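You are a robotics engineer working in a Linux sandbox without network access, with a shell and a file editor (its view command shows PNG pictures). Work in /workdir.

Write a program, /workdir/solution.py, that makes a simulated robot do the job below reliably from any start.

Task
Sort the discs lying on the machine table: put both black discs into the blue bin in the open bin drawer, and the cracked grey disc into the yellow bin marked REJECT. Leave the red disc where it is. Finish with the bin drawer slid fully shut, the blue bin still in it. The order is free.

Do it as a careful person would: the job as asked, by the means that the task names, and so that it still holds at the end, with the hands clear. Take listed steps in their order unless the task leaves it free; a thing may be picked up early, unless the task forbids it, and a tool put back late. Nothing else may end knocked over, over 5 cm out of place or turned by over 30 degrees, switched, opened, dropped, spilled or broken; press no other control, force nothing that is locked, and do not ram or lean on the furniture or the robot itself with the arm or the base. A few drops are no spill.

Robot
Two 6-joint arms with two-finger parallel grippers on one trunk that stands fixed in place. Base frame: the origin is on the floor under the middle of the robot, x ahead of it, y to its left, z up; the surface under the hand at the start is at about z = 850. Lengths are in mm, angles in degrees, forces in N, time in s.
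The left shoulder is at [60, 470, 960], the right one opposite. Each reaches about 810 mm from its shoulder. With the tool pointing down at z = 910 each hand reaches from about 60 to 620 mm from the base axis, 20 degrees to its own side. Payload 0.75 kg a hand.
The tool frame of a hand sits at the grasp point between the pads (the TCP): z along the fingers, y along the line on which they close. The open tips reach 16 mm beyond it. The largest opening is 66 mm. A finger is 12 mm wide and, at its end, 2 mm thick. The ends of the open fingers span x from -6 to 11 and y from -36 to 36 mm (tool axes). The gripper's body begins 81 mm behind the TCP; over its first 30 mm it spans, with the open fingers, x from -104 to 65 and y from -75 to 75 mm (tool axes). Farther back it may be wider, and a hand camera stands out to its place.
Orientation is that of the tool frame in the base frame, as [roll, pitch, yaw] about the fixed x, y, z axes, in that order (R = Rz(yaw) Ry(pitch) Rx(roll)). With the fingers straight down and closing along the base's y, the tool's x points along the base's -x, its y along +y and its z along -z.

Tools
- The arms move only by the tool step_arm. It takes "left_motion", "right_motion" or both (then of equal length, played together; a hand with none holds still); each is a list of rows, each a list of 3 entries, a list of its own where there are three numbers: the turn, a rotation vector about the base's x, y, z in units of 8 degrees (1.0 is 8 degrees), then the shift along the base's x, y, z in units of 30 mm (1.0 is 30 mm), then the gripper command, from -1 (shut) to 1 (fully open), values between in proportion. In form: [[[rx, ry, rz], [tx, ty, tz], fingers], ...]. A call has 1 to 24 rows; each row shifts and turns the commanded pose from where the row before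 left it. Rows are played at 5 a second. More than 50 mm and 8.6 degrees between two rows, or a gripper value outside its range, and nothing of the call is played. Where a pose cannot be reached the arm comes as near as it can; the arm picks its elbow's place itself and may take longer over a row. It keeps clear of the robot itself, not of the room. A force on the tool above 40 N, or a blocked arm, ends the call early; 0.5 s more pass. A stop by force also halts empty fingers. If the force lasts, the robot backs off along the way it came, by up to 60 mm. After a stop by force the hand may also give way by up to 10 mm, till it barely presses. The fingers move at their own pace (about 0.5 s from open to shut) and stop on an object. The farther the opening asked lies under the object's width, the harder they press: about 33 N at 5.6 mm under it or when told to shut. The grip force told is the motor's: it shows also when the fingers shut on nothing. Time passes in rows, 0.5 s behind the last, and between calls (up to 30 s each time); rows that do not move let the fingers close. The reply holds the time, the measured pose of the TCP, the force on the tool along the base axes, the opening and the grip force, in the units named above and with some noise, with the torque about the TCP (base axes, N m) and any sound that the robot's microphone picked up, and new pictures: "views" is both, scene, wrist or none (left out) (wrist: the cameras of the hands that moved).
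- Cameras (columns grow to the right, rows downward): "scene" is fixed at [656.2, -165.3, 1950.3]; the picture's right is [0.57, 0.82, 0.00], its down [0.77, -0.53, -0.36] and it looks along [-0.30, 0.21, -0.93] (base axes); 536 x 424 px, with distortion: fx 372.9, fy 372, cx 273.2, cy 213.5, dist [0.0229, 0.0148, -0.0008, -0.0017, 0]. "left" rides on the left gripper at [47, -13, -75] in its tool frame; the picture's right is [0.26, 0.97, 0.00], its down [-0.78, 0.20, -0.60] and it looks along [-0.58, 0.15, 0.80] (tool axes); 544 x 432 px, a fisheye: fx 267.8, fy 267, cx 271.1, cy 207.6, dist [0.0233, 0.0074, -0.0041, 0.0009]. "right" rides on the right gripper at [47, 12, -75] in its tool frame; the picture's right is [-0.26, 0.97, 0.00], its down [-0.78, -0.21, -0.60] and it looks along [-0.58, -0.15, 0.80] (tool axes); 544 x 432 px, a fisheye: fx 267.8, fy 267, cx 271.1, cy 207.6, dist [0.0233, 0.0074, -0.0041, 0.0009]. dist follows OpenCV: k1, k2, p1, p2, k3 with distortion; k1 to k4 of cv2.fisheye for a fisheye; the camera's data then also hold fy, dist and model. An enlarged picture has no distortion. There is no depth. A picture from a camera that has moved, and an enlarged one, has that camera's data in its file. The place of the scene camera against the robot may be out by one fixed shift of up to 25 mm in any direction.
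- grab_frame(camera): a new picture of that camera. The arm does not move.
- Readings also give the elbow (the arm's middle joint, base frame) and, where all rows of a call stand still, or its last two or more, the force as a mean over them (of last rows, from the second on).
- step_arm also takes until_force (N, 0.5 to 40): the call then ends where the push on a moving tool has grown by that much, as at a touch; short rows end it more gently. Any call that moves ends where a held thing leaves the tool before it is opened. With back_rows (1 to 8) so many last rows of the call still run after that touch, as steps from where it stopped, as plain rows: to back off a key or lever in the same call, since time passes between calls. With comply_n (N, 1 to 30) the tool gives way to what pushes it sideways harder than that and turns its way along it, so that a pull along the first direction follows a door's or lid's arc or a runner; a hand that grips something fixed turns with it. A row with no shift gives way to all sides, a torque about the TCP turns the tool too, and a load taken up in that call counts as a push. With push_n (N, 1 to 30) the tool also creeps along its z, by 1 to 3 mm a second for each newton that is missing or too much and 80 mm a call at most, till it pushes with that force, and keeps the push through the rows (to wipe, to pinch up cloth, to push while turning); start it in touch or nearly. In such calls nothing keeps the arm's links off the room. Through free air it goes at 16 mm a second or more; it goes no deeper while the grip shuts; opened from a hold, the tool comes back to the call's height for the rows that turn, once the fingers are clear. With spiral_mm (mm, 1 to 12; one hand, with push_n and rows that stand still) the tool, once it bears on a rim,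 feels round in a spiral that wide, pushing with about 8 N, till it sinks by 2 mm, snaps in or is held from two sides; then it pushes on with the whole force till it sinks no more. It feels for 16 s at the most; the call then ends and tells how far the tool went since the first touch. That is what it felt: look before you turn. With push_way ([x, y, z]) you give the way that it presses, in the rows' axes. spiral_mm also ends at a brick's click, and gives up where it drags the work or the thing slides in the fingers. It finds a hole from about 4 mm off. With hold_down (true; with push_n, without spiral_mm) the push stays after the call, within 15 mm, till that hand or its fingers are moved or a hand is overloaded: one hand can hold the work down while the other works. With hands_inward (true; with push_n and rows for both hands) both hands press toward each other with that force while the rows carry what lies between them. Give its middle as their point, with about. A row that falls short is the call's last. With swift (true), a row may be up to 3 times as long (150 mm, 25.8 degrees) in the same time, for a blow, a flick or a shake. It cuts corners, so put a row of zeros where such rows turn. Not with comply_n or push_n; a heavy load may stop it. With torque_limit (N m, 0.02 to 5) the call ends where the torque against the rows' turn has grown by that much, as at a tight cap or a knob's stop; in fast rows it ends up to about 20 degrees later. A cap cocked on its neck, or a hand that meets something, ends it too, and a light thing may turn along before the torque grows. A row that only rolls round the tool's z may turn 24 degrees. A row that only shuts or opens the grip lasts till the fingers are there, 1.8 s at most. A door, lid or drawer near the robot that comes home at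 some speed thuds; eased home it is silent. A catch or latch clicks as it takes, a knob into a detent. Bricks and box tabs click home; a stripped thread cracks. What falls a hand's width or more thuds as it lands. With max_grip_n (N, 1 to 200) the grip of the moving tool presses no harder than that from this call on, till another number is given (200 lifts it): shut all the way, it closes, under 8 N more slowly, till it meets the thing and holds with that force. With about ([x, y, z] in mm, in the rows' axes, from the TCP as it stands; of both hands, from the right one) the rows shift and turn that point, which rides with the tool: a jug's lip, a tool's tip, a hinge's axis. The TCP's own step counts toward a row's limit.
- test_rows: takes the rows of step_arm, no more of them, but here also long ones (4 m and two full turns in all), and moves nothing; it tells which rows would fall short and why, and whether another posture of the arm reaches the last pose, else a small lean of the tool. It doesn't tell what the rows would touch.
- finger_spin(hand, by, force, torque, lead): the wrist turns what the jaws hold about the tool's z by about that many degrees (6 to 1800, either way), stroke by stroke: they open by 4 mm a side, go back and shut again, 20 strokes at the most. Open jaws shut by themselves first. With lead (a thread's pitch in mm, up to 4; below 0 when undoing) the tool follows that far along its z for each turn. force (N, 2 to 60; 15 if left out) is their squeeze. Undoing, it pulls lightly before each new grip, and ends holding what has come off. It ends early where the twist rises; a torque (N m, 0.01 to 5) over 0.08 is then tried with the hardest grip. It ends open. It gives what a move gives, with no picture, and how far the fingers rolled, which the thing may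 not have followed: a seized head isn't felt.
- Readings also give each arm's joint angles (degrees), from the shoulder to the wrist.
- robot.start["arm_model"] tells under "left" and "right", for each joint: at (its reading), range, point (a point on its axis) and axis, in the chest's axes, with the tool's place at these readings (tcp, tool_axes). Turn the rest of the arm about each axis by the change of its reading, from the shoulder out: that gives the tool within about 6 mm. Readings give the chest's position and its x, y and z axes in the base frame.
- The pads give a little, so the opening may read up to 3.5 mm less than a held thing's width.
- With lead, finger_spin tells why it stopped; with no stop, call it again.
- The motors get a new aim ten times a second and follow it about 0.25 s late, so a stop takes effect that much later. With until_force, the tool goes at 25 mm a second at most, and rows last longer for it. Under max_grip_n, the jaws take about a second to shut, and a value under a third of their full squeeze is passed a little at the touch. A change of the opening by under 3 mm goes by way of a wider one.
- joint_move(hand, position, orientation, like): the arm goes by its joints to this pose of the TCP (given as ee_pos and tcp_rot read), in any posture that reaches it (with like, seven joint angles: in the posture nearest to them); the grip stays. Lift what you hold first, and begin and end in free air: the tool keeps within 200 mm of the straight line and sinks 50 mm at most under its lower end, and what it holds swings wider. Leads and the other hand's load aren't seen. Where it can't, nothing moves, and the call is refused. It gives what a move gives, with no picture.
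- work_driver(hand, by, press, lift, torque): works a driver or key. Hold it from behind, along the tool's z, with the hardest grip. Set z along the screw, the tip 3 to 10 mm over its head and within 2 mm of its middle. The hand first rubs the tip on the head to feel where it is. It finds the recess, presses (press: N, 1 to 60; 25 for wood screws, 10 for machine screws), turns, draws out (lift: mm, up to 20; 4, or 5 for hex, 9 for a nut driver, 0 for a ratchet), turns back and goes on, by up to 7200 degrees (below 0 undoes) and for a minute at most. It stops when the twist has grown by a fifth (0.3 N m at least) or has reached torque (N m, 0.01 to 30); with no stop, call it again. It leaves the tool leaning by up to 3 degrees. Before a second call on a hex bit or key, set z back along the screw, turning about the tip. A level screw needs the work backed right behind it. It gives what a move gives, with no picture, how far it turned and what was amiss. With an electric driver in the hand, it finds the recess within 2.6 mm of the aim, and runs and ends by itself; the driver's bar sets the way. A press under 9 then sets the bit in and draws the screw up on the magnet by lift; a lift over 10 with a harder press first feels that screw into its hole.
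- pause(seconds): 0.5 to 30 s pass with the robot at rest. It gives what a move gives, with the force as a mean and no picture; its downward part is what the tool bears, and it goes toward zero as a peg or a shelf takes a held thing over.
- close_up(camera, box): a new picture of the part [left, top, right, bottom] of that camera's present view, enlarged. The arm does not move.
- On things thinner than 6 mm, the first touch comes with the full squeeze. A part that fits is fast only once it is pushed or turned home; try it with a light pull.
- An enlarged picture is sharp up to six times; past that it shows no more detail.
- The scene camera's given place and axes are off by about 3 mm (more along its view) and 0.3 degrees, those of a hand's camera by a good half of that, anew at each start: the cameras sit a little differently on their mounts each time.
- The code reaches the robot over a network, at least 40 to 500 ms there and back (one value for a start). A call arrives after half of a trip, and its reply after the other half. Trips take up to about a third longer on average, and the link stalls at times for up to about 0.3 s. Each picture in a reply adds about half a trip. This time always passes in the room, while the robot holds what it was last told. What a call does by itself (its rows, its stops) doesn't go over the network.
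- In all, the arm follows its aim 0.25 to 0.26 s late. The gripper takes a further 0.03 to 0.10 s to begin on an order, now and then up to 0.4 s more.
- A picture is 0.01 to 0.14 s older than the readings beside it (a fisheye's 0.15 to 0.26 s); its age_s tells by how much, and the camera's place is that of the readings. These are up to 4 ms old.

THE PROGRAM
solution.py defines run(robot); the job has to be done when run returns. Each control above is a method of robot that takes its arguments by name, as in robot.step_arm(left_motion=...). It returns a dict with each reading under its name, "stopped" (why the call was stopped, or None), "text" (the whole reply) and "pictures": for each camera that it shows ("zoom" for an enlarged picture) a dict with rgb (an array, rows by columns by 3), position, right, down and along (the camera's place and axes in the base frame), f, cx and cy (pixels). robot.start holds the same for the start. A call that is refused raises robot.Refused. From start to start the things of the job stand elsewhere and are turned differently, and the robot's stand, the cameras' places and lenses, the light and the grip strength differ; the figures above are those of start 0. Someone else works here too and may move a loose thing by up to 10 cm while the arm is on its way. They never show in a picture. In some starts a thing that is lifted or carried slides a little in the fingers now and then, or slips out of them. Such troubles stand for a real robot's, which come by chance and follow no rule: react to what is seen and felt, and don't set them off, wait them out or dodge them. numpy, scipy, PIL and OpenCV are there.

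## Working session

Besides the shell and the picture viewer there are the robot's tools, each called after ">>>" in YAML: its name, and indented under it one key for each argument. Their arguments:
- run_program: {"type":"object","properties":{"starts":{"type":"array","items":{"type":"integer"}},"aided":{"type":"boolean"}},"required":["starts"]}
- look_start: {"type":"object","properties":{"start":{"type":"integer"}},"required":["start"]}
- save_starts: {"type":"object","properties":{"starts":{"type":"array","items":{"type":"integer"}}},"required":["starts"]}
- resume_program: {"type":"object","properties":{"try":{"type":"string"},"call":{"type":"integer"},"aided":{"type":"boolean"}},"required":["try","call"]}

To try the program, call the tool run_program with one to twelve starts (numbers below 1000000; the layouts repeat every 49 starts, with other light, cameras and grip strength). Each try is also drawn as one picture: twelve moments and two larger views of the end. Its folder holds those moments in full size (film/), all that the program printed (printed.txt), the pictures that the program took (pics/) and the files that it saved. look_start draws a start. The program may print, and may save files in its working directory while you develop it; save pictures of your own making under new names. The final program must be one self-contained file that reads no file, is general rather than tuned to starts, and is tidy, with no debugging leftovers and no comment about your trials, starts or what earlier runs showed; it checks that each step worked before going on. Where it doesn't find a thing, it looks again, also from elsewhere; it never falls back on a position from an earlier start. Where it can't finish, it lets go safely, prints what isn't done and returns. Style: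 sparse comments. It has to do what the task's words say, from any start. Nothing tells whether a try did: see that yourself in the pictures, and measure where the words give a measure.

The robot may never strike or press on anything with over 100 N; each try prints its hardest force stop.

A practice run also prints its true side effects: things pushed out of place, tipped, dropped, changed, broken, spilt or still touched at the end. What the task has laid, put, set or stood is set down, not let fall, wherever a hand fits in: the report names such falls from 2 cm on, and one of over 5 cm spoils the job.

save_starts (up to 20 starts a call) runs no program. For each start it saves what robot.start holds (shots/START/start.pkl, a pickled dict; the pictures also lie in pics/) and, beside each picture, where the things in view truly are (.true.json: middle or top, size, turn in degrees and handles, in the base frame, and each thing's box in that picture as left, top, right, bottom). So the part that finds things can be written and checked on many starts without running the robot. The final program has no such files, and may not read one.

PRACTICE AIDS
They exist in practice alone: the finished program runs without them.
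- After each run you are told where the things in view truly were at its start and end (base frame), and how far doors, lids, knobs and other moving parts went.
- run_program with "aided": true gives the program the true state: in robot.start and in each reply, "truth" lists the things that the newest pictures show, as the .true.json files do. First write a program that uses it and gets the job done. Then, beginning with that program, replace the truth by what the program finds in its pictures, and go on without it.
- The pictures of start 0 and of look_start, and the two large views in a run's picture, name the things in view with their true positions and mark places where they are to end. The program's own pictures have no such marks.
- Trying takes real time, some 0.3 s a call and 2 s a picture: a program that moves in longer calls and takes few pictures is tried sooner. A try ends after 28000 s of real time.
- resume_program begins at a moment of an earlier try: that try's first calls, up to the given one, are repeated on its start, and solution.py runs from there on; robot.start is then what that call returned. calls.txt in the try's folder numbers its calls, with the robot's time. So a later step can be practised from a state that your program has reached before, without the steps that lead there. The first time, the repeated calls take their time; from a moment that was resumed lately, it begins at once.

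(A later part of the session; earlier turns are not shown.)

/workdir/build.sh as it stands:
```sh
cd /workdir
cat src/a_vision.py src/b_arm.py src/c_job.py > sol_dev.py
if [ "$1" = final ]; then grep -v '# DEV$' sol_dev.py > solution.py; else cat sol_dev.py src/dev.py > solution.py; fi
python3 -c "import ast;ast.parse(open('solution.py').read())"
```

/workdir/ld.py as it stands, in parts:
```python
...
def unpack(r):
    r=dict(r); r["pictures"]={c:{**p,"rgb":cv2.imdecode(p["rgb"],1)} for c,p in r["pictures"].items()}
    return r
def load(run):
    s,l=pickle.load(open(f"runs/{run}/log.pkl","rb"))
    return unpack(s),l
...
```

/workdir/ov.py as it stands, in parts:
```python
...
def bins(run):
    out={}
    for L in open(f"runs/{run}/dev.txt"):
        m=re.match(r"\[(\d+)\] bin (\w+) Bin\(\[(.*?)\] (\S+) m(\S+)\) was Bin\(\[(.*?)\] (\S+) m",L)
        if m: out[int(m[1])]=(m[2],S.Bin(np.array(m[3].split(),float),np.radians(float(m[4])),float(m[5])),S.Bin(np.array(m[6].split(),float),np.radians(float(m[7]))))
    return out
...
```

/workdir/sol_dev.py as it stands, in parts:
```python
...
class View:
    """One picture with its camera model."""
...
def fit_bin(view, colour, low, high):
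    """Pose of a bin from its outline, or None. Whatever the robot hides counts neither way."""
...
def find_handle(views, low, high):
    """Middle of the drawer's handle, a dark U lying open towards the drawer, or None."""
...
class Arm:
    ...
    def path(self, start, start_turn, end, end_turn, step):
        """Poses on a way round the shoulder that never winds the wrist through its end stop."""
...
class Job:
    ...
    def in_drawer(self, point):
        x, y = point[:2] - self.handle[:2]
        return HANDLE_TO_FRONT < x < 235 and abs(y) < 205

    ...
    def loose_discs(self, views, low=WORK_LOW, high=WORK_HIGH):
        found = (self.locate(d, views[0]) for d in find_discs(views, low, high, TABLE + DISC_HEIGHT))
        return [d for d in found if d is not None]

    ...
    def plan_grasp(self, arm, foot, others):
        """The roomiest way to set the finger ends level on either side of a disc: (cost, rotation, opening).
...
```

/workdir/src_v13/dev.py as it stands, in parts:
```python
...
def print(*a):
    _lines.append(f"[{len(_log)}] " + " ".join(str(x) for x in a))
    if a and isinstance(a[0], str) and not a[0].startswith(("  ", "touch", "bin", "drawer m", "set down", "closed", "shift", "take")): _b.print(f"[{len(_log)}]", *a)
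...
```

```bash
cd /workdir && sed -n 1,340p src/c_job.py
```

```text
# ---------------------------------------------------------------- the job

WORK_LOW, WORK_HIGH = np.array([170.0, -660.0]), np.array([800.0, 680.0])
TRAVEL_Z, CARRY_Z, GATE_Z = 985.0, TABLE + 24.0, TABLE + 34.0
DRAWER_TRAVEL = 170.0
DISC_COUNT = {"black": 2, "grey": 1}


@dataclass
class Approach:
    """Where to let go in a bin and, if there is a low way there: the route to its wall and the commands over it."""
    tip: np.ndarray
    rotation: np.ndarray
    route: list = None
    commands: list = None


class Job:
    def __init__(self, robot):
        self.robot = robot
        self.left, self.right = Arm(robot, "left"), Arm(robot, "right")
        self.arms = (self.left, self.right)
        self.scene_shift = np.zeros(3)
        self.scene = None
        self.bins = {}
        self.outlines = {}
        self.covered = dict.fromkeys(BIN_HSV, 0)
        self.handle = None
        self.open_handle = None
        self.discs = []
        self.to_sort = dict(DISC_COUNT)
        self.slipped = False
        self.slipped = 'left_gripper_width' in robot.start and robot.start['clock'] > 1  # DEV
        self.fallen = 0
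        self.failed_grasps = []
        self.vain_searches = 0
        self.pushes = 0

    # ---- looking

    def scene_view(self, reply):
        view = View(next(iter(reply["pictures"].values())))
        view.position = view.position + self.scene_shift
        return view

    def grab_scene(self):
        self.scene = self.scene_view(self.robot.grab_frame(camera="scene"))

    def close_up(self, low, high, heights):
        """An enlarged scene picture of a block of the room, or the whole picture if it is out of view."""
        corners = self.scene.pixels(list(itertools.product((low[0], high[0]), (low[1], high[1]), heights)))
        first = np.clip(corners.min(0), 0, self.scene.size - 1)
        last = np.clip(corners.max(0), 0, self.scene.size - 1)
        if (last - first).min() < 25:
            return self.scene
        return self.scene_view(self.robot.close_up(camera="scene", box=[int(v) for v in (*first, *last)]))

    def see_bin(self, colour):
        """A bin's pose from the scene camera, or None if it is not clearly seen."""
        blob = bin_blob(self.scene, colour, WORK_LOW, WORK_HIGH + 200)
        if blob is None:
            return None
        self.outlines[colour] = blob
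        middle = self.scene.at_height(np.argwhere(blob).mean(0)[::-1], TABLE + 50)
        view = self.close_up(middle - 115, middle + 115, (TABLE, TABLE + 90))
        found = fit_bin(view, colour, middle[:2] - 80, middle[:2] + 80)
        if found is None or found.match < 0.75:
            return None
        self.outlines[colour] = blob | self.scene.cover(found.place(BIN_CORNERS))
        return found

    def check_bins(self):
        """Notice a bin that has been moved: its colour shows where it did not before."""
        self.grab_scene()
        for colour, outline in self.outlines.items():
            blob = bin_blob(self.scene, colour, WORK_LOW, WORK_HIGH + 200)
            print("  moved", colour, None if blob is None else round((blob & ~grow(outline, 1)).sum() / outline.sum(), 3))  # DEV
            if blob is not None and (blob & ~grow(outline, 1)).sum() > 0.04 * outline.sum():
                self.bins[colour] = self.see_bin(colour) or self.bins[colour]
                raise Setback("the %s bin has been moved" % colour)

    def in_drawer(self, point):
        x, y = point[:2] - self.handle[:2]
        return HANDLE_TO_FRONT < x < 235 and abs(y) < 205

    def locate(self, disc, view):
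        """Put a disc on whatever it lies on; None if that is a bin, or if it is not a disc to be trusted."""
        if any(bin_.holds(view.along_sight(disc.top, bin_.foot[2] + BIN_FLOOR + DISC_HEIGHT))
               for bin_ in self.bins.values()):
            return None
        ahead, left = disc.top[:2] - self.handle[:2]
        top = view.along_sight(disc.top, DRAWER_FLOOR + DISC_HEIGHT)
        if not self.in_drawer(top):
            return disc if disc.kind and disc.score > 0.55 and (ahead < 150 or left > 215) else None
        # Only black discs pass over the drawer. Lying aslant they shine, and look like the cable loops in it.
        aslant = self.slipped and disc.kind != "red" and left > 100 and disc.score > 0.47
        return replace(disc, kind="black", top=top) if aslant or (disc.kind == "black" and disc.score > 0.55) else None

    def loose_discs(self, views, low=WORK_LOW, high=WORK_HIGH):
        found = (self.locate(d, views[0]) for d in find_discs(views, low, high, TABLE + DISC_HEIGHT))
        return [d for d in found if d is not None]

    def survey(self):
        """With both arms out of the way, find the drawer, the bins and the loose discs."""
        for arm in self.arms:
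            self.park(arm)
        self.grab_scene()
        cuts = np.linspace(-560, 560, 4)
        views = [self.close_up((220, y0 - 25), (660, y1 + 25), (TABLE,)) for y0, y1 in zip(cuts, cuts[1:])]
        views.append(self.scene)
        self.handle = find_handle(views, (350, -300), (850, 600))
        self.bins = {colour: found for colour in BIN_HSV if (found := self.see_bin(colour))}
        self.discs = []
        if self.handle is None or len(self.bins) < 2:
            self.search()
        self.discs = self.loose_discs(views)
        print("  survey", self.handle, self.bins, self.discs)  # DEV

    def lookouts(self):
        """Hand pictures that together cover the table."""
        for arm in self.arms:
            for x, y in ((300, 480), (420, 330), (520, 280), (380, 150), (280, 20)):
                self.travel(arm, np.array([x, arm.outward * y, 1040.0]), leaning(0.0, 0.25, -0.5 * arm.outward))
                yield arm.look()
            self.park(arm)

    def search(self):
        """Look with the hands for whatever the scene camera does not show."""
        views = list(self.lookouts())
        for view in views:
            if self.handle is None:
                self.handle = find_handle([view], view.position - 300, view.position + 300)
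        for colour in set(BIN_HSV) - set(self.bins):
            found = [fit_bin(view, colour, WORK_LOW, WORK_HIGH + 200) for view in views]
            found = [trace_bin(view, colour, bin_) for view, bin_ in zip(views, found) if bin_]
            if any(bin_.match > 0.6 for bin_ in found):
                self.bins[colour] = max(found, key=lambda bin_: bin_.match)
        if self.handle is None or len(self.bins) < 2:
            raise Setback("the drawer or a bin was not found")
        for view in views:
            self.discs += [d for d in self.loose_discs([view], view.position - 260, view.position + 260)
                           if all(apart(d.top, e.top) > 30 for e in self.discs)]

    def calibrate(self):
        """Learn each hand's lean, and the scene camera's shift from discs that the hands see too."""
        seen = []
        for arm in self.arms:
            if not arm.edges:
                arm.look(self.robot.start)
            for x, y, yaw in ((330, 230, -0.3), (400, 330, 0.3)):
                self.travel(arm, np.array([x, arm.outward * y, 1070.0]), leaning(arm.outward * yaw, 0.15, 0.0))
                seen.append(arm.look())
            self.park(arm)
        self.survey()
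        pairs = [(far.top, near.top) for view in seen
                 for near in self.loose_discs([view], view.position - 280, view.position + 280)
                 for far in self.discs if far.kind == near.kind and apart(far.top, near.top) < 45]
        if pairs:
            far, near = np.array(pairs).transpose(1, 0, 2)
            slant = (far - self.scene.position)[:, :2] / (self.scene.position[2] - TABLE)
            self.scene_shift = least_squares(
                lambda s: np.append((far - near)[:, :2] + s[:2] + s[2] * slant, s[2] / 4),
                np.append(np.median(near - far, 0)[:2], 0), loss="soft_l1", f_scale=4).x
        print("shift", len(pairs), self.scene_shift, [np.degrees(a.offsets).round(1) for a in self.arms])  # DEV
        return True

    # ---- moving about

    def obstacles(self, discs=()):
        boxes = drawer_parts(self.handle) + [wall for bin_ in self.bins.values() for wall in bin_walls(bin_)]
        return boxes + [Box(d.foot, yaw, (-19, -8, 0), (19, 8, DISC_HEIGHT))
                        for d in discs for yaw in np.radians([0, 45, 90, 135])]

    def rise(self, arm, z=TRAVEL_Z):
        """Draw the hand back along its fingers up to height z."""
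        tip, rotation = arm.tip, arm.rotation
        goal = arm.within_reach(tip + rotation[:, 2] * (z - tip[2]) / min(rotation[2, 2], -0.8), rotation)
        for trim in (False, True):
            if arm.tip[2] < z - 15:
                arm.go(goal, rotation, step=20, trim=trim)

    def travel(self, arm, tip, rotation):
        """Go up, across above everything on the table, and down along the fingers."""
        self.rise(arm)
        above = tip + rotation[:, 2] * max(0, TRAVEL_Z - tip[2]) / min(rotation[2, 2], -0.8)
        arm.go(arm.within_reach(above, rotation), rotation)
        if tip[2] < TRAVEL_Z:
            arm.go(arm.within_reach(tip, rotation), rotation, step=20)

    def low_route(self, arm, start, start_turn, tip, rotation):
        """Poses that lead from start to tip just above the table, round whatever stands on it, or None."""
        start = np.append(start[:2], CARRY_Z)
        points, rotations = map(np.array, zip((start, start_turn), *arm.path(start, start_turn, tip, rotation, 25)))
        hands = LOADED_HAND[::2] @ rotations.transpose(0, 2, 1) - 12 * UP
        bow = np.sin(np.linspace(0, np.pi, len(points)))[:, None] * unit(np.cross(UP, tip - start + 1e-3))
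        boxes = self.obstacles()
        best = (np.inf, None)
        for width in sorted(range(-200, 201, 25), key=abs):
            tips = points + width * bow
            unreachable = any(arm.stretch(p, r) > REACH or apart(p, arm.shoulder) < 170 or p[0] < WORK_LOW[0]
                              for p, r in zip(tips[1:-1], rotations[1:-1]))
            if unreachable or abs(width) > best[0]:
                continue
            room = clearance(tips[:, None] + hands, boxes)
            crowding = sum(max(0, 55 - min(apart(p, d.top) for p in tips)) for d in self.discs)
            cost = abs(width) + 3 * np.maximum(0, 25 - room).sum() + 2 * crowding
            if room.min() > min(12, room[0] - 1, room[-1] - 1) and room.min() > 0 and cost < best[0]:
                best = (cost, list(zip(tips[1:], rotations[1:])))
        return best[1]

    def carry(self, arm, route):
        """Take the held disc along a low route, with an eye on the bins."""
        self.check_bins()
        lifted = np.append(arm.tip[:2], CARRY_Z), arm.rotation
        for _ in range(3):
            if arm.tip[2] < CARRY_Z - 10:
                arm.go(*lifted, step=12, trim=True)
        size = max(3, int(np.ceil(len(route) / 3)))
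        for first in range(0, len(route), size):
            print("  carry", arm.tip, arm.lag)  # DEV
            if not arm.follow([arm.command(*pose, trim=True) for pose in route[first:first + size]], step=40):
                raise Setback("the %s arm was stopped on its way" % arm.side)
            self.check_bins()
        print("  carry", arm.tip, arm.lag)  # DEV

    def park(self, arm):
        bearing = arm.outward * np.radians(60)
        tip = arm.shoulder + spin(bearing) @ [250, 0, 130]
        if np.linalg.norm(arm.tip - tip) > 40:
            self.travel(arm, tip, leaning(bearing))

    # ---- picking

    def failures_at(self, point, *arms):
        return [rotation for arm, place, rotation in self.failed_grasps if arm in arms and apart(place, point) < 25]

    def plan_grasp(self, arm, foot, others):
        """The roomiest way to set the finger ends level on either side of a disc: (cost, rotation, opening).

        A fit so tight that the tapered fingers have to slide along a wall is the last resort."""
        bearing = arm.bearing(foot)
        options = []
        leans = [(lean, 0) for lean in (0, 3, 7, 14, 20, -10, 30, 40)]
        if self.in_drawer(foot):
            leans += itertools.product((5, 9), (-90, -65, 65, 90))
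        for yaw, (lean, side) in itertools.product(np.radians(range(-165, 181, 15)), leans):
            rotation = leaning(yaw, np.radians(lean), yaw + np.radians(side))
            if (abs(wrap(yaw - bearing)) < np.radians(152)
                    and max(arm.stretch(foot + h * UP, rotation) for h in (0, 30)) < EASY_REACH):
                awkward = 0.3 * abs(lean) + 0.8 * max(0, lean - 20) + 1.2 * abs(wrap(yaw - bearing / 2))
                tried = sum(np.linalg.norm(turn_vector(rotation @ r.T)) < 0.5 for r in self.failures_at(foot, arm))
                options.append((awkward + 12 * tried, rotation))
        if not options or apart(foot, arm.shoulder) < 170:
            return None
        rotations = np.array([rotation for _, rotation in options])
        plans = []
        for opening, price in ((64.0, 0.0), (52.0, 4.0)):
            between = np.array([[0, y, -h] for y in np.linspace(-opening / 2, opening / 2, 17) for h in (20, 36)])
            room, inside = (clearance(foot + points @ rotations.transpose(0, 2, 1), self.obstacles(others))
                            for points in (hand_points(opening), between))
            plans += [(awkward + price + np.interp(gap, [-2, 0, 1, 16], [150, 130, 30, 0]), rotation, opening)
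                      for (awkward, rotation), gap, free in zip(options, room, inside > 0) if free and gap > -2]
        return min(plans, key=lambda plan: plan[0], default=None)

    def spot_disc(self, arm, disc, radius):
        """Find a disc again from the hand; its shadow changes colours, so only red rules one out."""
        view = arm.look()
        found = [refine_disc(view, replace(d, kind=disc.kind))
                 for d in find_discs([view], disc.top - radius - 30, disc.top + radius + 30, disc.top[2])
                 if d.kind != "red" and apart(d.top, disc.top) < radius]
        print("  spot", found)  # DEV
        if not any(d.score > 0.35 for d in found):
            raise Setback("the %s disc is not seen where it was" % disc.kind)
        return max(found, key=lambda d: d.score)

    def press_down(self, arm, surface):
        """Lower the hand in small steps until it rests lightly on a surface near the given height."""
        stalled = 0
        for _ in range(16):
            z = arm.tip[2]
            if not arm.nudge([0, 0, -2.5]):
                return
            stalled = stalled + 1 if z - arm.tip[2] < 0.7 else 0
            if stalled >= (3 if arm.tip[2] < surface + 10 else 7):
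                arm.nudge([0, 0, 4.0])
                return
        raise Setback("the hand did not meet the surface")

    def pick(self, arm, disc, rotation, opening):
        # A leaning finger meets the table with one corner; that corner should be beside the disc's middle.
        lean, along = rotation[2, 0], rotation[:, 2]
        ends = 5 * abs(lean) * UP + np.clip(12 * lean, -2.5, 2.5) * rotation[:, 0]
        self.rise(arm)
        arm.grip = 2 * opening / FULL_OPEN - 1
        # The drawer's front hides a disc behind it, unless the camera is straight above.
        screened = self.in_drawer(disc.top)
        self.travel(arm, disc.foot + ends - 95 * along - screened * 40 * rotation[:, 0], rotation)
        self.check_bins()
        disc = self.spot_disc(arm, disc, 25)
        if screened:
            for height in (95, 75):
                arm.go(disc.foot + ends - height * along, rotation, step=10, trim=True)
        for _ in range(3):
            arm.go(disc.foot + ends - 52 * along, rotation, step=15, trim=True)
            arm.go(disc.foot + ends - 28 * along, rotation, step=10, trim=True)
            disc = disc if screened else self.spot_disc(arm, disc, 20)
            arm.go(disc.foot + ends - 15 * along, rotation, step=5, trim=True)
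            arm.move(disc.foot + ends + 6 * UP, rotation, step=3, trim=True)
            self.press_down(arm, disc.foot[2] + ends[2])
            disc = disc if screened else self.spot_disc(arm, disc, 20)
            miss = (arm.tip - disc.foot - ends) @ rotation
            print("touch miss", miss.round(1), "tilt", np.degrees(turn_vector(rotation.T @ arm.rotation)).round(1), "foot", disc.foot.round(1), "lag", arm.lag.round(1))  # DEV
            if abs(miss[0]) < 4.5 and abs(miss[1]) < opening / 2 - DISC_RADIUS and miss[2] > -11:
                break
            arm.go(arm.within_reach(disc.foot + ends - 110 * along, rotation), rotation, step=15)
        else:
            raise Setback("the fingers did not come down beside the disc")
        arm.set_fingers(0)
        print("closed", arm.width)  # DEV
        if not 34 < arm.width < 43:
            raise Setback("the fingers did not close on the disc")
        arm.holding = True

    # ---- placing

    def plan_set_down(self, arm, bin_, pile):
        """The lowest roomy pose for letting go in a bin: (cost, tip, rotation), or None."""
        boxes = self.obstacles()
        grounds = [(np.maximum(relief(boxes, bin_, margin), BIN_FLOOR + pile + 1), price)
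                   for margin, price in ((1, 22), (3, 11), (5, 5), (8, 2), (11, 0))]
        spots = np.array(list(itertools.product(range(-36, 34, 3), range(-12, 13, 4))))
        bearing = arm.bearing(bin_.foot)
        best = (np.inf, None, None)
        for lean, yaw, side in itertools.product(range(0, 43, 3), range(0, 360, 15), (0, -20, 20)):
            rotation = leaning(bin_.yaw + np.radians(yaw), np.radians(lean), bearing + np.radians(side))
            if (side and not lean) or arm.stretch(bin_.foot, rotation) > REACH + 30:
                continue
            twist = abs(arm.twist(bin_.foot, rotation)[0])
```

```bash
cd /workdir && sed -n 341,660p src/c_job.py; cat src/dev.py; cat ld.py; cat ed.py; cat sh.py; cat t33.py
```

```text
            if twist > np.radians(150) or 0.15 * lean + twist > best[0]:
                continue
            hand = LOADED_HAND @ rotation.T @ spin(bin_.yaw)
            for ground, price in grounds:
                heights = lowest_tips(ground, spots, hand)
                tips = bin_.place(np.column_stack([spots, heights]))
                stretch = np.maximum(*(arm.stretch(tips - d * rotation[:, 2], rotation) for d in (0, 50)))
                cost = (np.interp(heights, [0, 20, 38, 68], [0, 10, 28, 100], right=np.inf)
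                        + np.interp(stretch, [EASY_REACH, REACH], [0, 3], right=np.inf)
                        + 0.15 * lean + twist + 0.05 * np.abs(spots).sum(1))
                if cost.min() >= best[0]:
                    break
                if cost.min() + price < best[0]:
                    best = (cost.min() + price, tips[cost.argmin()], rotation)
        return best if np.isfinite(best[0]) else None

    def spot_bin(self, arm, colour):
        """Place a bin from the hand above it; False if it had to be found anew, and only roughly."""
        view, known = arm.look(), self.bins[colour]
        found = max((trace_bin(view, colour, Bin(known.foot, known.yaw + flip)) for flip in (0, np.pi)),
                    key=lambda bin_: bin_.match + 0.1 * np.cos(bin_.yaw - known.yaw))
        print("bin", colour, found, "was", known)  # DEV
        if found.match > 0.7:
            self.bins[colour] = found
            return True
        self.grab_scene()
        self.bins[colour] = (self.see_bin(colour)
                             or fit_bin(view, colour, known.foot[:2] - 170, known.foot[:2] + 170) or known)
        return False

    def lower_into(self, arm, tip, rotation):
        """Go down along the fingers in stages; True if the hand gets close to the tip."""
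        along = rotation[:, 2]
        for height in (100, 75, 52, 34, 20, 9, 0, 0):
            goal = arm.within_reach(tip - height * along, rotation)
            if goal[2] > arm.tip[2] - 5 and (height or np.linalg.norm(goal - arm.tip) < 6):
                continue
            free = arm.move(goal, rotation, step=10 if height > 50 else 5, trim=True)
            print("  lower", height, ((arm.tip - goal) @ rotation).round(1), np.degrees(turn_vector(rotation.T @ arm.rotation)).round(1), arm.lag.round(1))  # DEV
            # Friction alone can hold the hand back, but only while the command still lies above it.
            if not free or (height < 25 and (goal - arm.tip) @ along > 11 and arm.lag @ along > 8):
                break
        return arm.tip[2] - tip[2] < 12 and apart(arm.tip, tip) < 15

    def plan_crossing(self, arm, bin_, mouth, rotation, source, grasp):
        """The lowest way from a disc to a bin's mouth: (route over the table, tips over the walls), or None."""
        hand = np.concatenate([hand_points(RELEASE_OPEN), HELD_DISC @ DOWN @ grasp]) @ rotation.T @ spin(bin_.yaw)
        ground = np.maximum(relief(self.obstacles(), bin_, 9), relief(drawer_parts(self.handle), bin_, 16)) + 4
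        distances = np.arange(0, 290, 2.0)
        ways = []
        for outward in (spin(bin_.yaw + angle)[:, 0] for angle in np.radians(range(0, 360, 10))):
            line = mouth + distances[:, None] * outward
            needed = bin_.foot[2] + lowest_tips(ground, ((line - bin_.foot) @ spin(bin_.yaw))[:, :2], hand)
            line[:, 2] = (needed - np.abs(distances - distances[:, None])).max(1).clip(GATE_Z)
            end = next((k + 1 for k in range(40, len(line))
                        if line[k - 5:k + 1, 2].max() <= GATE_Z and not self.in_drawer(line[k])), None)
            if end is None:
                continue
            gate, heights = line[end - 1], np.append(max(line[0, 2], mouth[2]), line[1:end, 2])
            if not (WORK_LOW[0] < gate[0] < self.handle[0] + 100 and apart(gate, arm.shoulder) > 200
                    and arm.stretch(gate + 40 * UP, rotation) < REACH
                    and abs(arm.twist(gate, rotation)[0]) < np.radians(160)):
                continue
            heights = np.minimum(np.maximum.accumulate(heights), np.maximum.accumulate(heights[::-1])[::-1])
            profile = cv2.approxPolyDP(np.column_stack([distances[:end], heights]).astype(np.float32), 1.2, False)
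            corners = [np.append(mouth[:2] + s * outward[:2], z) for s, z in profile[::-1, 0]] + [mouth]
            ways.append(((heights - GATE_Z).sum() / 4 + apart(gate, source) / 4, corners))
        for _, corners in sorted(ways, key=lambda way: way[0]):
            route = self.low_route(arm, source, grasp, corners[0], rotation)
            if route:
                steps = [np.linspace(b, a, int(np.ceil(np.linalg.norm(b - a) / 22 - 0.1)), endpoint=False)[::-1]
                         for a, b in zip(corners, corners[1:])]
                return route, [arm.within_reach(tip, rotation) for tip in np.vstack([corners[0], *steps])]
        return None

    def rehearse(self, arm, way, rotation):
        """Go along the way step by step; the commands that hold the hand on it despite friction, or None."""
        self.travel(arm, way[0], rotation)
        commands = []
        for count, tip in enumerate(way):
            if count % 4 == 1:
                self.check_bins()
            if not arm.settle(tip, rotation):
                return None
            commands.append(arm.command(tip, rotation, trim=True))
        return commands

    def find_approach(self, arm, disc, grasp):
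        """With the hand still empty, place the disc's bin and try the way into it; None if it is out of reach."""
        colour = BIN_FOR[disc.kind]
        pile = DISC_HEIGHT * (DISC_COUNT[disc.kind] - self.to_sort[disc.kind])
        arm.grip = 2 * RELEASE_OPEN / FULL_OPEN - 1
        plan = self.plan_set_down(arm, self.bins[colour], pile)
        rehearsals = 0
        for _ in range(5):
            if plan is None:
                return None
            _, hover, rotation = plan
            self.travel(arm, hover - 130 * rotation[:, 2], rotation)
            sure = self.spot_bin(arm, colour)
            bin_ = self.bins[colour]
            plan = self.plan_set_down(arm, bin_, pile)
            if not sure or plan is None:
                continue
            _, tip, rotation = plan
            print("set down", plan[0], (plan[1] - self.bins[colour].foot) @ spin(self.bins[colour].yaw), plan[2][:, 2], plan[2][:, 0])  # DEV
            mouth = tip + rotation[:, 2] * max(12, bin_.foot[2] + 40 - tip[2]) / rotation[2, 2]
            low_way = rehearsals < 2 and not self.in_drawer(disc.top)
            crossing = low_way and self.plan_crossing(arm, bin_, mouth, rotation, disc.foot, grasp)
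            if not crossing:
                print("OVER THE TOP", rehearsals)  # DEV
                return Approach(tip, rotation)
            route, way = crossing
            print("  way", ((np.array(way) - bin_.foot) @ spin(bin_.yaw)).round(0).astype(int).tolist())  # DEV
            commands = self.rehearse(arm, way, rotation)
            if commands:
                return Approach(tip, rotation, route, commands)
            print("REHEARSAL FAILED")  # DEV
            rehearsals += 1
        raise Setback("the %s bin is not seen clearly" % colour)

    def put_in_bin(self, arm, kind, approach):
        """Set the held disc down in its bin and see that it lies there."""
        colour, rotation = BIN_FOR[kind], approach.rotation
        bin_ = self.bins[colour]
        covered_before, slipped = self.covered[colour], False
        try:
            if approach.route:
                self.carry(arm, approach.route)
                arm.settle(*approach.route[-1])
                arm.follow(approach.commands, step=26)
            else:
                self.check_bins()
                self.travel(arm, approach.tip - 110 * rotation[:, 2], rotation)
            print("  stepped", not arm.blocked, (arm.tip - approach.tip) @ rotation, arm.tip[2] - self.bins[colour].foot[2], np.degrees(turn_vector(rotation.T @ arm.rotation)), arm.lag)  # DEV
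            if not bin_.holds(arm.tip):
                raise Setback("the hand did not get over the wall of the %s bin" % colour)
            # Once it is within the walls, the disc can only end in the bin, though perhaps on top of another.
            covered_before = 0
            if not (self.lower_into(arm, approach.tip, rotation) or arm.tip[2] < bin_.foot[2] + 42):
                raise Setback("the hand did not get down into the %s bin" % colour)
            arm.set_fingers(RELEASE_OPEN)
        except Slip:
            if not bin_.holds(arm.tip):
                raise
            slipped = True
        self.to_sort[kind] -= 1
        if arm.tip[2] < approach.tip[2] + 35:
            arm.move(arm.within_reach(approach.tip + 45 * UP, rotation), rotation, step=8)
        self.rise(arm, TRAVEL_Z + 15)
        covered = floor_covered(arm.look(), colour, bin_)
        print("  covered", covered)  # DEV
        if covered < covered_before + 300:
            self.to_sort[kind] += 1
            raise Setback("the %s disc is not seen in the %s bin" % (kind, colour))
        self.covered[colour] = covered
        self.fallen += slipped

    def free_spot(self, arm):
        """A clear place on the table for a disc, within easy reach of the other arm too."""
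        spots = np.array([[x, y, TABLE] for x in self.handle[0] - np.arange(70, 215, 15) for y in range(-150, 151, 15)])
        room = clearance(spots[:, None] + 30 * UP * np.array([[0], [1]]), self.obstacles(self.discs))
        cost = [max(apart(s, a.shoulder) for a in self.arms) + 4 * max(0, 85 - r) for s, r in zip(spots, room)]
        for spot in spots[np.argsort(cost)[:30]]:
            plan = self.plan_grasp(arm, spot, self.discs)
            if plan:
                return spot, plan[1]
        raise Setback("there is no free place on the table")

    def put_on_table(self, arm, spot, rotation):
        route = self.low_route(arm, arm.tip, arm.rotation, np.append(spot[:2], CARRY_Z), rotation)
        if route:
            self.carry(arm, route)
        else:
            self.travel(arm, spot + 50 * UP, rotation)
        for height in (18, 9):
            arm.move(spot + height * UP, rotation, step=5, trim=True)
        self.press_down(arm, TABLE + 5)
        arm.set_fingers(56)
        self.rise(arm)

    # ---- sorting

    def take_stock(self):
        """Tell discs of a middling shade apart by elimination, and count in any that lie about after all."""
        plain = sorted((d for d in self.discs if d.kind != "red"), key=lambda d: d.shade)
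        expected = ["black"] * self.to_sort["black"] + ["grey"] * self.to_sort["grey"]
        if len(plain) == len(expected):
            for disc, kind in zip(plain, expected):
                if 0.36 < disc.shade < 0.6:
                    disc.kind = kind
        for kind, count in DISC_COUNT.items():
            seen = sum(d.kind == kind for d in plain)
            self.to_sort[kind] = max(self.to_sort[kind], min(count, seen))

    def wanted(self):
        hopeful = [d for d in self.discs if len(self.failures_at(d.top, *self.arms)) < 6]
        return [disc for kind, count in self.to_sort.items() for disc in [d for d in hopeful if d.kind == kind][:count]]

    def choose(self):
        """The cheapest move: (arm, disc, grasp, whether that arm reaches the disc's bin), or None."""
        choices = []
        for arm in self.arms:
            set_down = {kind: self.plan_set_down(arm, self.bins[BIN_FOR[kind]], 0.0)
                        for kind in {d.kind for d in self.wanted()}}
            for disc in self.wanted():
                grasp = self.plan_grasp(arm, disc.foot, [d for d in self.discs if d is not disc])
                if grasp:
                    direct = set_down[disc.kind]
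                    cost = grasp[0] + (min(direct[0], 60) if direct else 65) + 20 * len(self.failures_at(disc.top, arm))
                    choices.append((cost, (arm, disc, grasp[1:], direct is not None)))
        print("  choices", [(round(c), a.side, d.kind, d.top[:2], g[0][:, 2], g[1], e) for c, (a, d, g, e) in choices])  # DEV
        return min(choices, key=lambda choice: choice[0])[1] if choices else None

    def sort_next(self):
        """Take one disc to its bin, or to where the other arm can take it over; True once none is left."""
        self.survey()
        self.take_stock()
        if not any(self.to_sort.values()):
            return True
        if not self.wanted():
            self.search()
        choice = self.choose()
        if choice is None:
            self.vain_searches += 1
            return self.vain_searches >= 2
        arm, disc, (rotation, opening), direct = choice
        print("take", arm.side, disc.kind, disc.top[:2], "direct" if direct else "relay")  # DEV
        self.discs = [d for d in self.discs if d is not disc]
        self.failed_grasps.append((arm, disc.top, rotation))
        approach = self.find_approach(arm, disc, rotation) if direct else None
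        relay = None if approach else self.free_spot(arm)
        self.pick(arm, disc, rotation, opening)
        self.failed_grasps.pop()
        if approach:
            self.put_in_bin(arm, disc.kind, approach)
        else:
            self.put_on_table(arm, *relay)
        return False

    # ---- the drawer

    def push_drawer(self, arm):
        """Push on the drawer's front, beside its handle, until it is hard against its stop."""
        def pose(tip):
            lean = np.interp(apart(tip, arm.shoulder), [500, 760], np.radians([22, 52]))
            return tip, leaning(arm.bearing(tip), lean, arm.bearing(tip))

        x, y, z = self.handle + [HANDLE_TO_FRONT - 4, 115, 2]
        home = self.open_handle[0] + HANDLE_TO_FRONT - 4 + DRAWER_TRAVEL
        arm.grip = -1.0
        self.travel(arm, *pose(np.array([x - 65, y, z + 25])))
        arm.go(*pose(np.array([x - 40, y, z])), step=10, trim=True)
        stalled = 0
        while arm.tip[0] < home + 40:
            before = arm.tip[0]
            step = np.clip(home - 16 - before, 2.0, 24.0)
            free = arm.move(*pose(np.array([before + step, y, z])), step=8, trim=True)
            print("  push", (arm.tip - [home, y, z]).round(1), arm.lag.round(1), free)  # DEV
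            stalled = stalled + step if arm.tip[0] - before < 0.3 * step else 0
            if not free or stalled >= (4 if before > home - 10 else 10) + 4 * self.pushes:
                break
        self.pushes += 1
        arm.move(*pose(arm.tip + [-45, 0, 15]), step=10)
        self.rise(arm)

    def shut_drawer(self):
        """Push the drawer home; True once it is seen to stand there."""
        self.survey()
        if self.open_handle is None:
            self.open_handle = self.handle
        print("drawer moved", self.handle - self.open_handle)  # DEV
        if self.handle[0] - self.open_handle[0] > DRAWER_TRAVEL - 4:
            return True
        self.push_drawer(self.left)
        return False

    # ---- keeping on

    def recover(self):
        """Set down whatever is still held and bring the hands up."""
        for arm in self.arms:
            try:
                if arm.holding:
                    self.put_on_table(arm, *self.free_spot(arm))
                if arm.tip[2] < TABLE + 25 and arm.width < 44:
                    arm.set_fingers(RELEASE_OPEN + 4)
                self.rise(arm)
            except (Setback, self.robot.Refused) as setback:
                print("While backing off: %s" % setback)

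    def persist(self, step, tries):
        for _ in range(tries):
            try:
                if step():
                    return True
            except (Setback, self.robot.Refused) as setback:
                print("Looking again: %s" % setback)
                self.slipped |= isinstance(setback, Slip)
                self.recover()
        return False


def run(robot):
    job = Job(robot)
    job.persist(job.calibrate, 3)
    job.persist(job.sort_next, 18)
    shut = job.persist(job.shut_drawer, 5)
    undone = ["%d %s disc(s) not seen in the %s bin" % (count, kind, BIN_FOR[kind])
              for kind, count in job.to_sort.items() if count]
    if job.fallen:
        undone.append("%d disc(s) slipped and fell into the bin instead of being set down" % job.fallen)
    if not shut:
        undone.append("the drawer is not seen fully shut")
    elif not job.in_drawer(job.bins["blue"].foot):
        undone.append("the blue bin is not in the drawer")
    print("Not done: " + "; ".join(undone) if undone else "Done: the discs are sorted and the drawer is shut.")


import pickle as _pk, builtins as _b, time as _t, traceback as _tb
_run = run
Bin.__repr__ = lambda b: f"Bin({b.foot.round(1)} {np.degrees(b.yaw):.1f} m{b.match:.2f})"
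Disc.__repr__ = lambda d: f"{d.kind}({d.top.round(0)} {d.score:.2f} s{d.shade:.2f})"
_lines = []
def print(*a):
    _lines.append(f"[{len(_log)}] " + " ".join(str(x) for x in a))
    if a and isinstance(a[0], str) and not a[0].startswith(("  ", "touch", "bin", "drawer m", "set down", "closed", "shift", "take")): _b.print(f"[{len(_log)}]", *a)
_log = []
class _Rec:
    def __init__(s, r): s.r = r; s.start = r.start; s.Refused = r.Refused
    def __getattr__(s, n):
        def f(**k):
            rep = getattr(s.r, n)(**k)
            keep = dict(rep)
            _log.append((n, k, keep))
            if rep.get("stopped"): print("STOP", rep["stopped"][:150])
            for q in rep:
                if "out of reach" in q: print("SHORT", str(rep[q])[:150])
            return rep
        return f
def run(robot):
    np.set_printoptions(precision=2, suppress=True, linewidth=200)
    _log.clear(); _lines.clear()
    rec = _Rec(robot)
    if "left" not in (robot.start.get("pictures") or {}) or "right" not in robot.start["pictures"]:
        rec.start = {**robot.start, "pictures": {c: robot.grab_frame(camera=c)["pictures"][c] for c in ("left", "right")}}
    try: _run(rec)
    except Exception: print("CRASH " + _tb.format_exc()); raise
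    finally:
        def pack(r):
            r = dict(r); r["pictures"] = {c: {**p, "rgb": cv2.imencode(".png", p["rgb"])[1]} for c, p in (r.get("pictures") or {}).items()}
            return r
        _pk.dump((pack(rec.start), [(n, k, pack(r)) for n, k, r in _log]), open("log.pkl", "wb"))
        open("dev.txt", "w").write("\n".join(_lines) + "\n")
import pickle, cv2, numpy as np
def unpack(r):
    r=dict(r); r["pictures"]={c:{**p,"rgb":cv2.imdecode(p["rgb"],1)} for c,p in r["pictures"].items()}
    return r
def load(run):
    s,l=pickle.load(open(f"runs/{run}/log.pkl","rb"))
    return unpack(s),l
def views(run, want=None, upto=None):
    """yield (call number, arm, view) for hand pictures, replaying the calibration"""
    import sol_dev as S
    s,l=load(run)
    class R: start=s
    arms={k:S.Arm(R,k) for k in ("left","right")}
    for a in arms.values(): a.look(s)
    for i,(n,k,r) in enumerate(l[:upto]):
        if n=="step_arm":
            for a in arms.values(): a.read(r)
        if n=="grab_frame" and k["camera"] in arms:
            a=arms[k["camera"]]; a.holding=35<a.width<42
            if want is None or i+1 in want or len(a.edges)<4:
                v=a.look(unpack(r))
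                if want is None or i+1 in want: yield i+1,a,v
def sub(path, old, new):
    s=open(path).read()
    assert s.count(old)==1, (path, old[:60], s.count(old))
    open(path,"w").write(s.replace(old,new))
def between(path, a, b, new):
    s=open(path).read()
    i=s.index(a); j=s.index(b,i)
    open(path,"w").write(s[:i]+new+s[j:])
A,B,C="src/a_vision.py","src/b_arm.py","src/c_job.py"
import sys
from ld import *
s,l=load(sys.argv[1])
for rg in sys.argv[2:]:
    a,b=map(int,rg.split("-"))
    for i in range(a-1,b):
        n,k,r=l[i]
        if n!="step_arm": print(i+1,n,k.get("camera")); continue
        side="left" if "left_motion" in k else "right"
        M=k[side+"_motion"]; m=np.array([x[1] for x in M]).sum(0)*30
        print(i+1,r["clock"],side[0],len(M),m.round(1),r[side+"_ee_pos"],r[side+"_tcp_rot"],r[side+"_ft_force"],r[side+"_gripper_width"],r[side+"_finger_force"],(r["stopped"] or "")[:20],[ (q,r[q]) for q in r if "sound" in q or "hear" in q])
    print()
import sys,glob,os
from ld import *
import sol_dev as S
from multiprocessing import Pool
np.set_printoptions(precision=0,suppress=True,linewidth=200)
def surveys(l):
    for i,(n,k,r) in enumerate(l[:-5]):
        if n=="grab_frame" and k["camera"]=="scene" and all(l[i+j][0]=="close_up" for j in (1,2,3,4,5)):
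            yield i+1,[S.View(next(iter(unpack(l[i+j][2])["pictures"].values()))) for j in (1,2,3,0)]
def one(a):
    run,which=a
    s,l=load(run); out=[]
    for q,(i,V) in enumerate(surveys(l)):
        if q not in which: continue
        h=S.find_handle(V,(350,-300),(850,600))
        f=S.find_discs(V,h+[15,-225,0],h+[255,225,0],872)
        out.append(f"{run} {i} "+" ".join(f"{x.kind}{(x.top-h)[:2]} {x.score:.2f} s{x.shade:.2f}" for x in f))
    return out
if __name__=="__main__":
    R=[("027_start136",(1,3,4,5))]+[(os.path.basename(d),(0,)) for d in sorted(glob.glob("runs/02[0357]*")) if os.path.exists(d+"/log.pkl")]
    with Pool(2) as P:
        for o in P.imap(one,R): print("\n".join(o),flush=True)
```

```bash
cd /workdir && bash build.sh && cat > t34.py <<'E'
import sys,glob,os
from ld import *
import sol_dev as S
from multiprocessing import Pool
np.set_printoptions(precision=0,suppress=True,linewidth=200)
def surveys(l):
    for i,(n,k,r) in enumerate(l[:-5]):
        if n=="grab_frame" and k["camera"]=="scene" and all(l[i+j][0]=="close_up" for j in (1,2,3,4,5)):
            yield i+1,[S.View(next(iter(unpack(l[i+j][2])["pictures"].values()))) for j in (1,2,3,0,4,5)]
def one(a):
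    run,which=a
    s,l=load(run); out=[]
    class R: start=s
    job=S.Job(R); job.slipped=True
    for q,(i,V) in enumerate(surveys(l)):
        if which and q not in which: continue
        job.handle=S.find_handle(V[:4],(350,-300),(850,600))
        job.bins={}
        for c,v in zip(("blue","yellow"),V[4:]):
            b=S.fit_bin(v,c,S.WORK_LOW,S.WORK_HIGH+200)
            if b: job.bins[c]=b
        d=job.loose_discs(V[:4])
        ind=[x for x in d if job.in_drawer(x.top)]
        t=f"{run} {i} n={len(d)} "
        for x in ind:
            t+=f" DRAWER {x.kind}{(x.top-job.handle)[:2]} {x.score:.2f} s{x.shade:.2f}"
            for arm in job.arms:
                p=job.plan_grasp(arm,x.foot,[])
                t+=f" {arm.side}:{None if p is None else (round(p[0]),p[2])}"
        out.append(t)
    return out
if __name__=="__main__":
    R=[("027_start136",None)]+[(os.path.basename(d),None) for d in sorted(glob.glob("runs/027*")) if os.path.exists(d+"/log.pkl") and "136" not in d]
    with Pool(2) as P:
        for o in P.imap(one,R): print("\n".join(o),flush=True)
E
time python3 t34.py; awk 'length>120{print FILENAME": "FNR": "length}' <(grep -v '# DEV$' sol_dev.py)
```

```text
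027_start136 15 n=4 
027_start136 21 n=4 
027_start136 41 n=4 
027_start136 119 n=3 
027_start136 191 n=3  DRAWER black[ 58. 149.] 0.55 s0.45 left:(142, 64.0) right:None
027_start136 265 n=2  DRAWER black[ 58. 149.] 0.55 s0.44 left:(142, 64.0) right:None
027_start136 305 n=2  DRAWER black[ 58. 149.] 0.55 s0.45 left:(142, 64.0) right:None
027_start136 345 n=2  DRAWER black[ 58. 149.] 0.55 s0.44 left:(142, 64.0) right:None
027_start136 376 n=1 
027_start133 15 n=4 
027_start133 21 n=4 
027_start133 96 n=3 
027_start133 173 n=2 
027_start133 250 n=1 
027_start133 256 n=1 
027_start133 287 n=1 
027_start134 15 n=4 
027_start134 21 n=4 
027_start134 91 n=3 
027_start134 173 n=2 
027_start134 251 n=1 
027_start134 257 n=1 
027_start134 291 n=1 
027_start135 15 n=4 
027_start135 21 n=4 
027_start135 104 n=3 
027_start135 186 n=2 
027_start135 280 n=1 
027_start135 286 n=1 
027_start135 319 n=1 
027_start137 15 n=5 
027_start137 21 n=4 
027_start137 107 n=3 
027_start137 187 n=2 
027_start137 262 n=1 
027_start137 268 n=1 
027_start137 300 n=1 
027_start138 15 n=4 
027_start138 21 n=4 
027_start138 94 n=3 
027_start138 171 n=2 
027_start138 257 n=1 
027_start138 263 n=1 
027_start138 295 n=1 
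027_start139 15 n=4 
027_start139 21 n=4 
027_start139 92 n=3 
027_start139 173 n=2 
027_start139 258 n=1 
027_start139 264 n=1 
027_start139 297 n=1 
027_start140 15 n=4 
027_start140 21 n=4 
027_start140 94 n=3 
027_start140 172 n=2 
027_start140 268 n=1 
027_start140 274 n=1 
027_start140 303 n=1 
027_start141 15 n=4 
027_start141 21 n=4 
027_start141 91 n=3 
027_start141 175 n=2 
027_start141 255 n=1 
027_start141 261 n=1 
027_start141 296 n=1 
027_start142 15 n=4 
027_start142 21 n=4 
027_start142 96 n=3 
027_start142 171 n=2 
027_start142 229 n=2 
027_start142 304 n=1 
027_start142 310 n=1 
027_start142 343 n=1 
027_start143 15 n=4 
027_start143 21 n=4 
027_start143 118 n=3 
027_start143 211 n=2 
027_start143 290 n=1 
027_start143 296 n=1 
027_start143 332 n=1 
027_start144 15 n=4 
027_start144 21 n=4 
027_start144 91 n=3 
027_start144 165 n=2 
027_start144 241 n=1 
027_start144 247 n=1 
027_start144 278 n=1 
real	3m17.052s
user	5m48.919s
sys	0m18.820s
```

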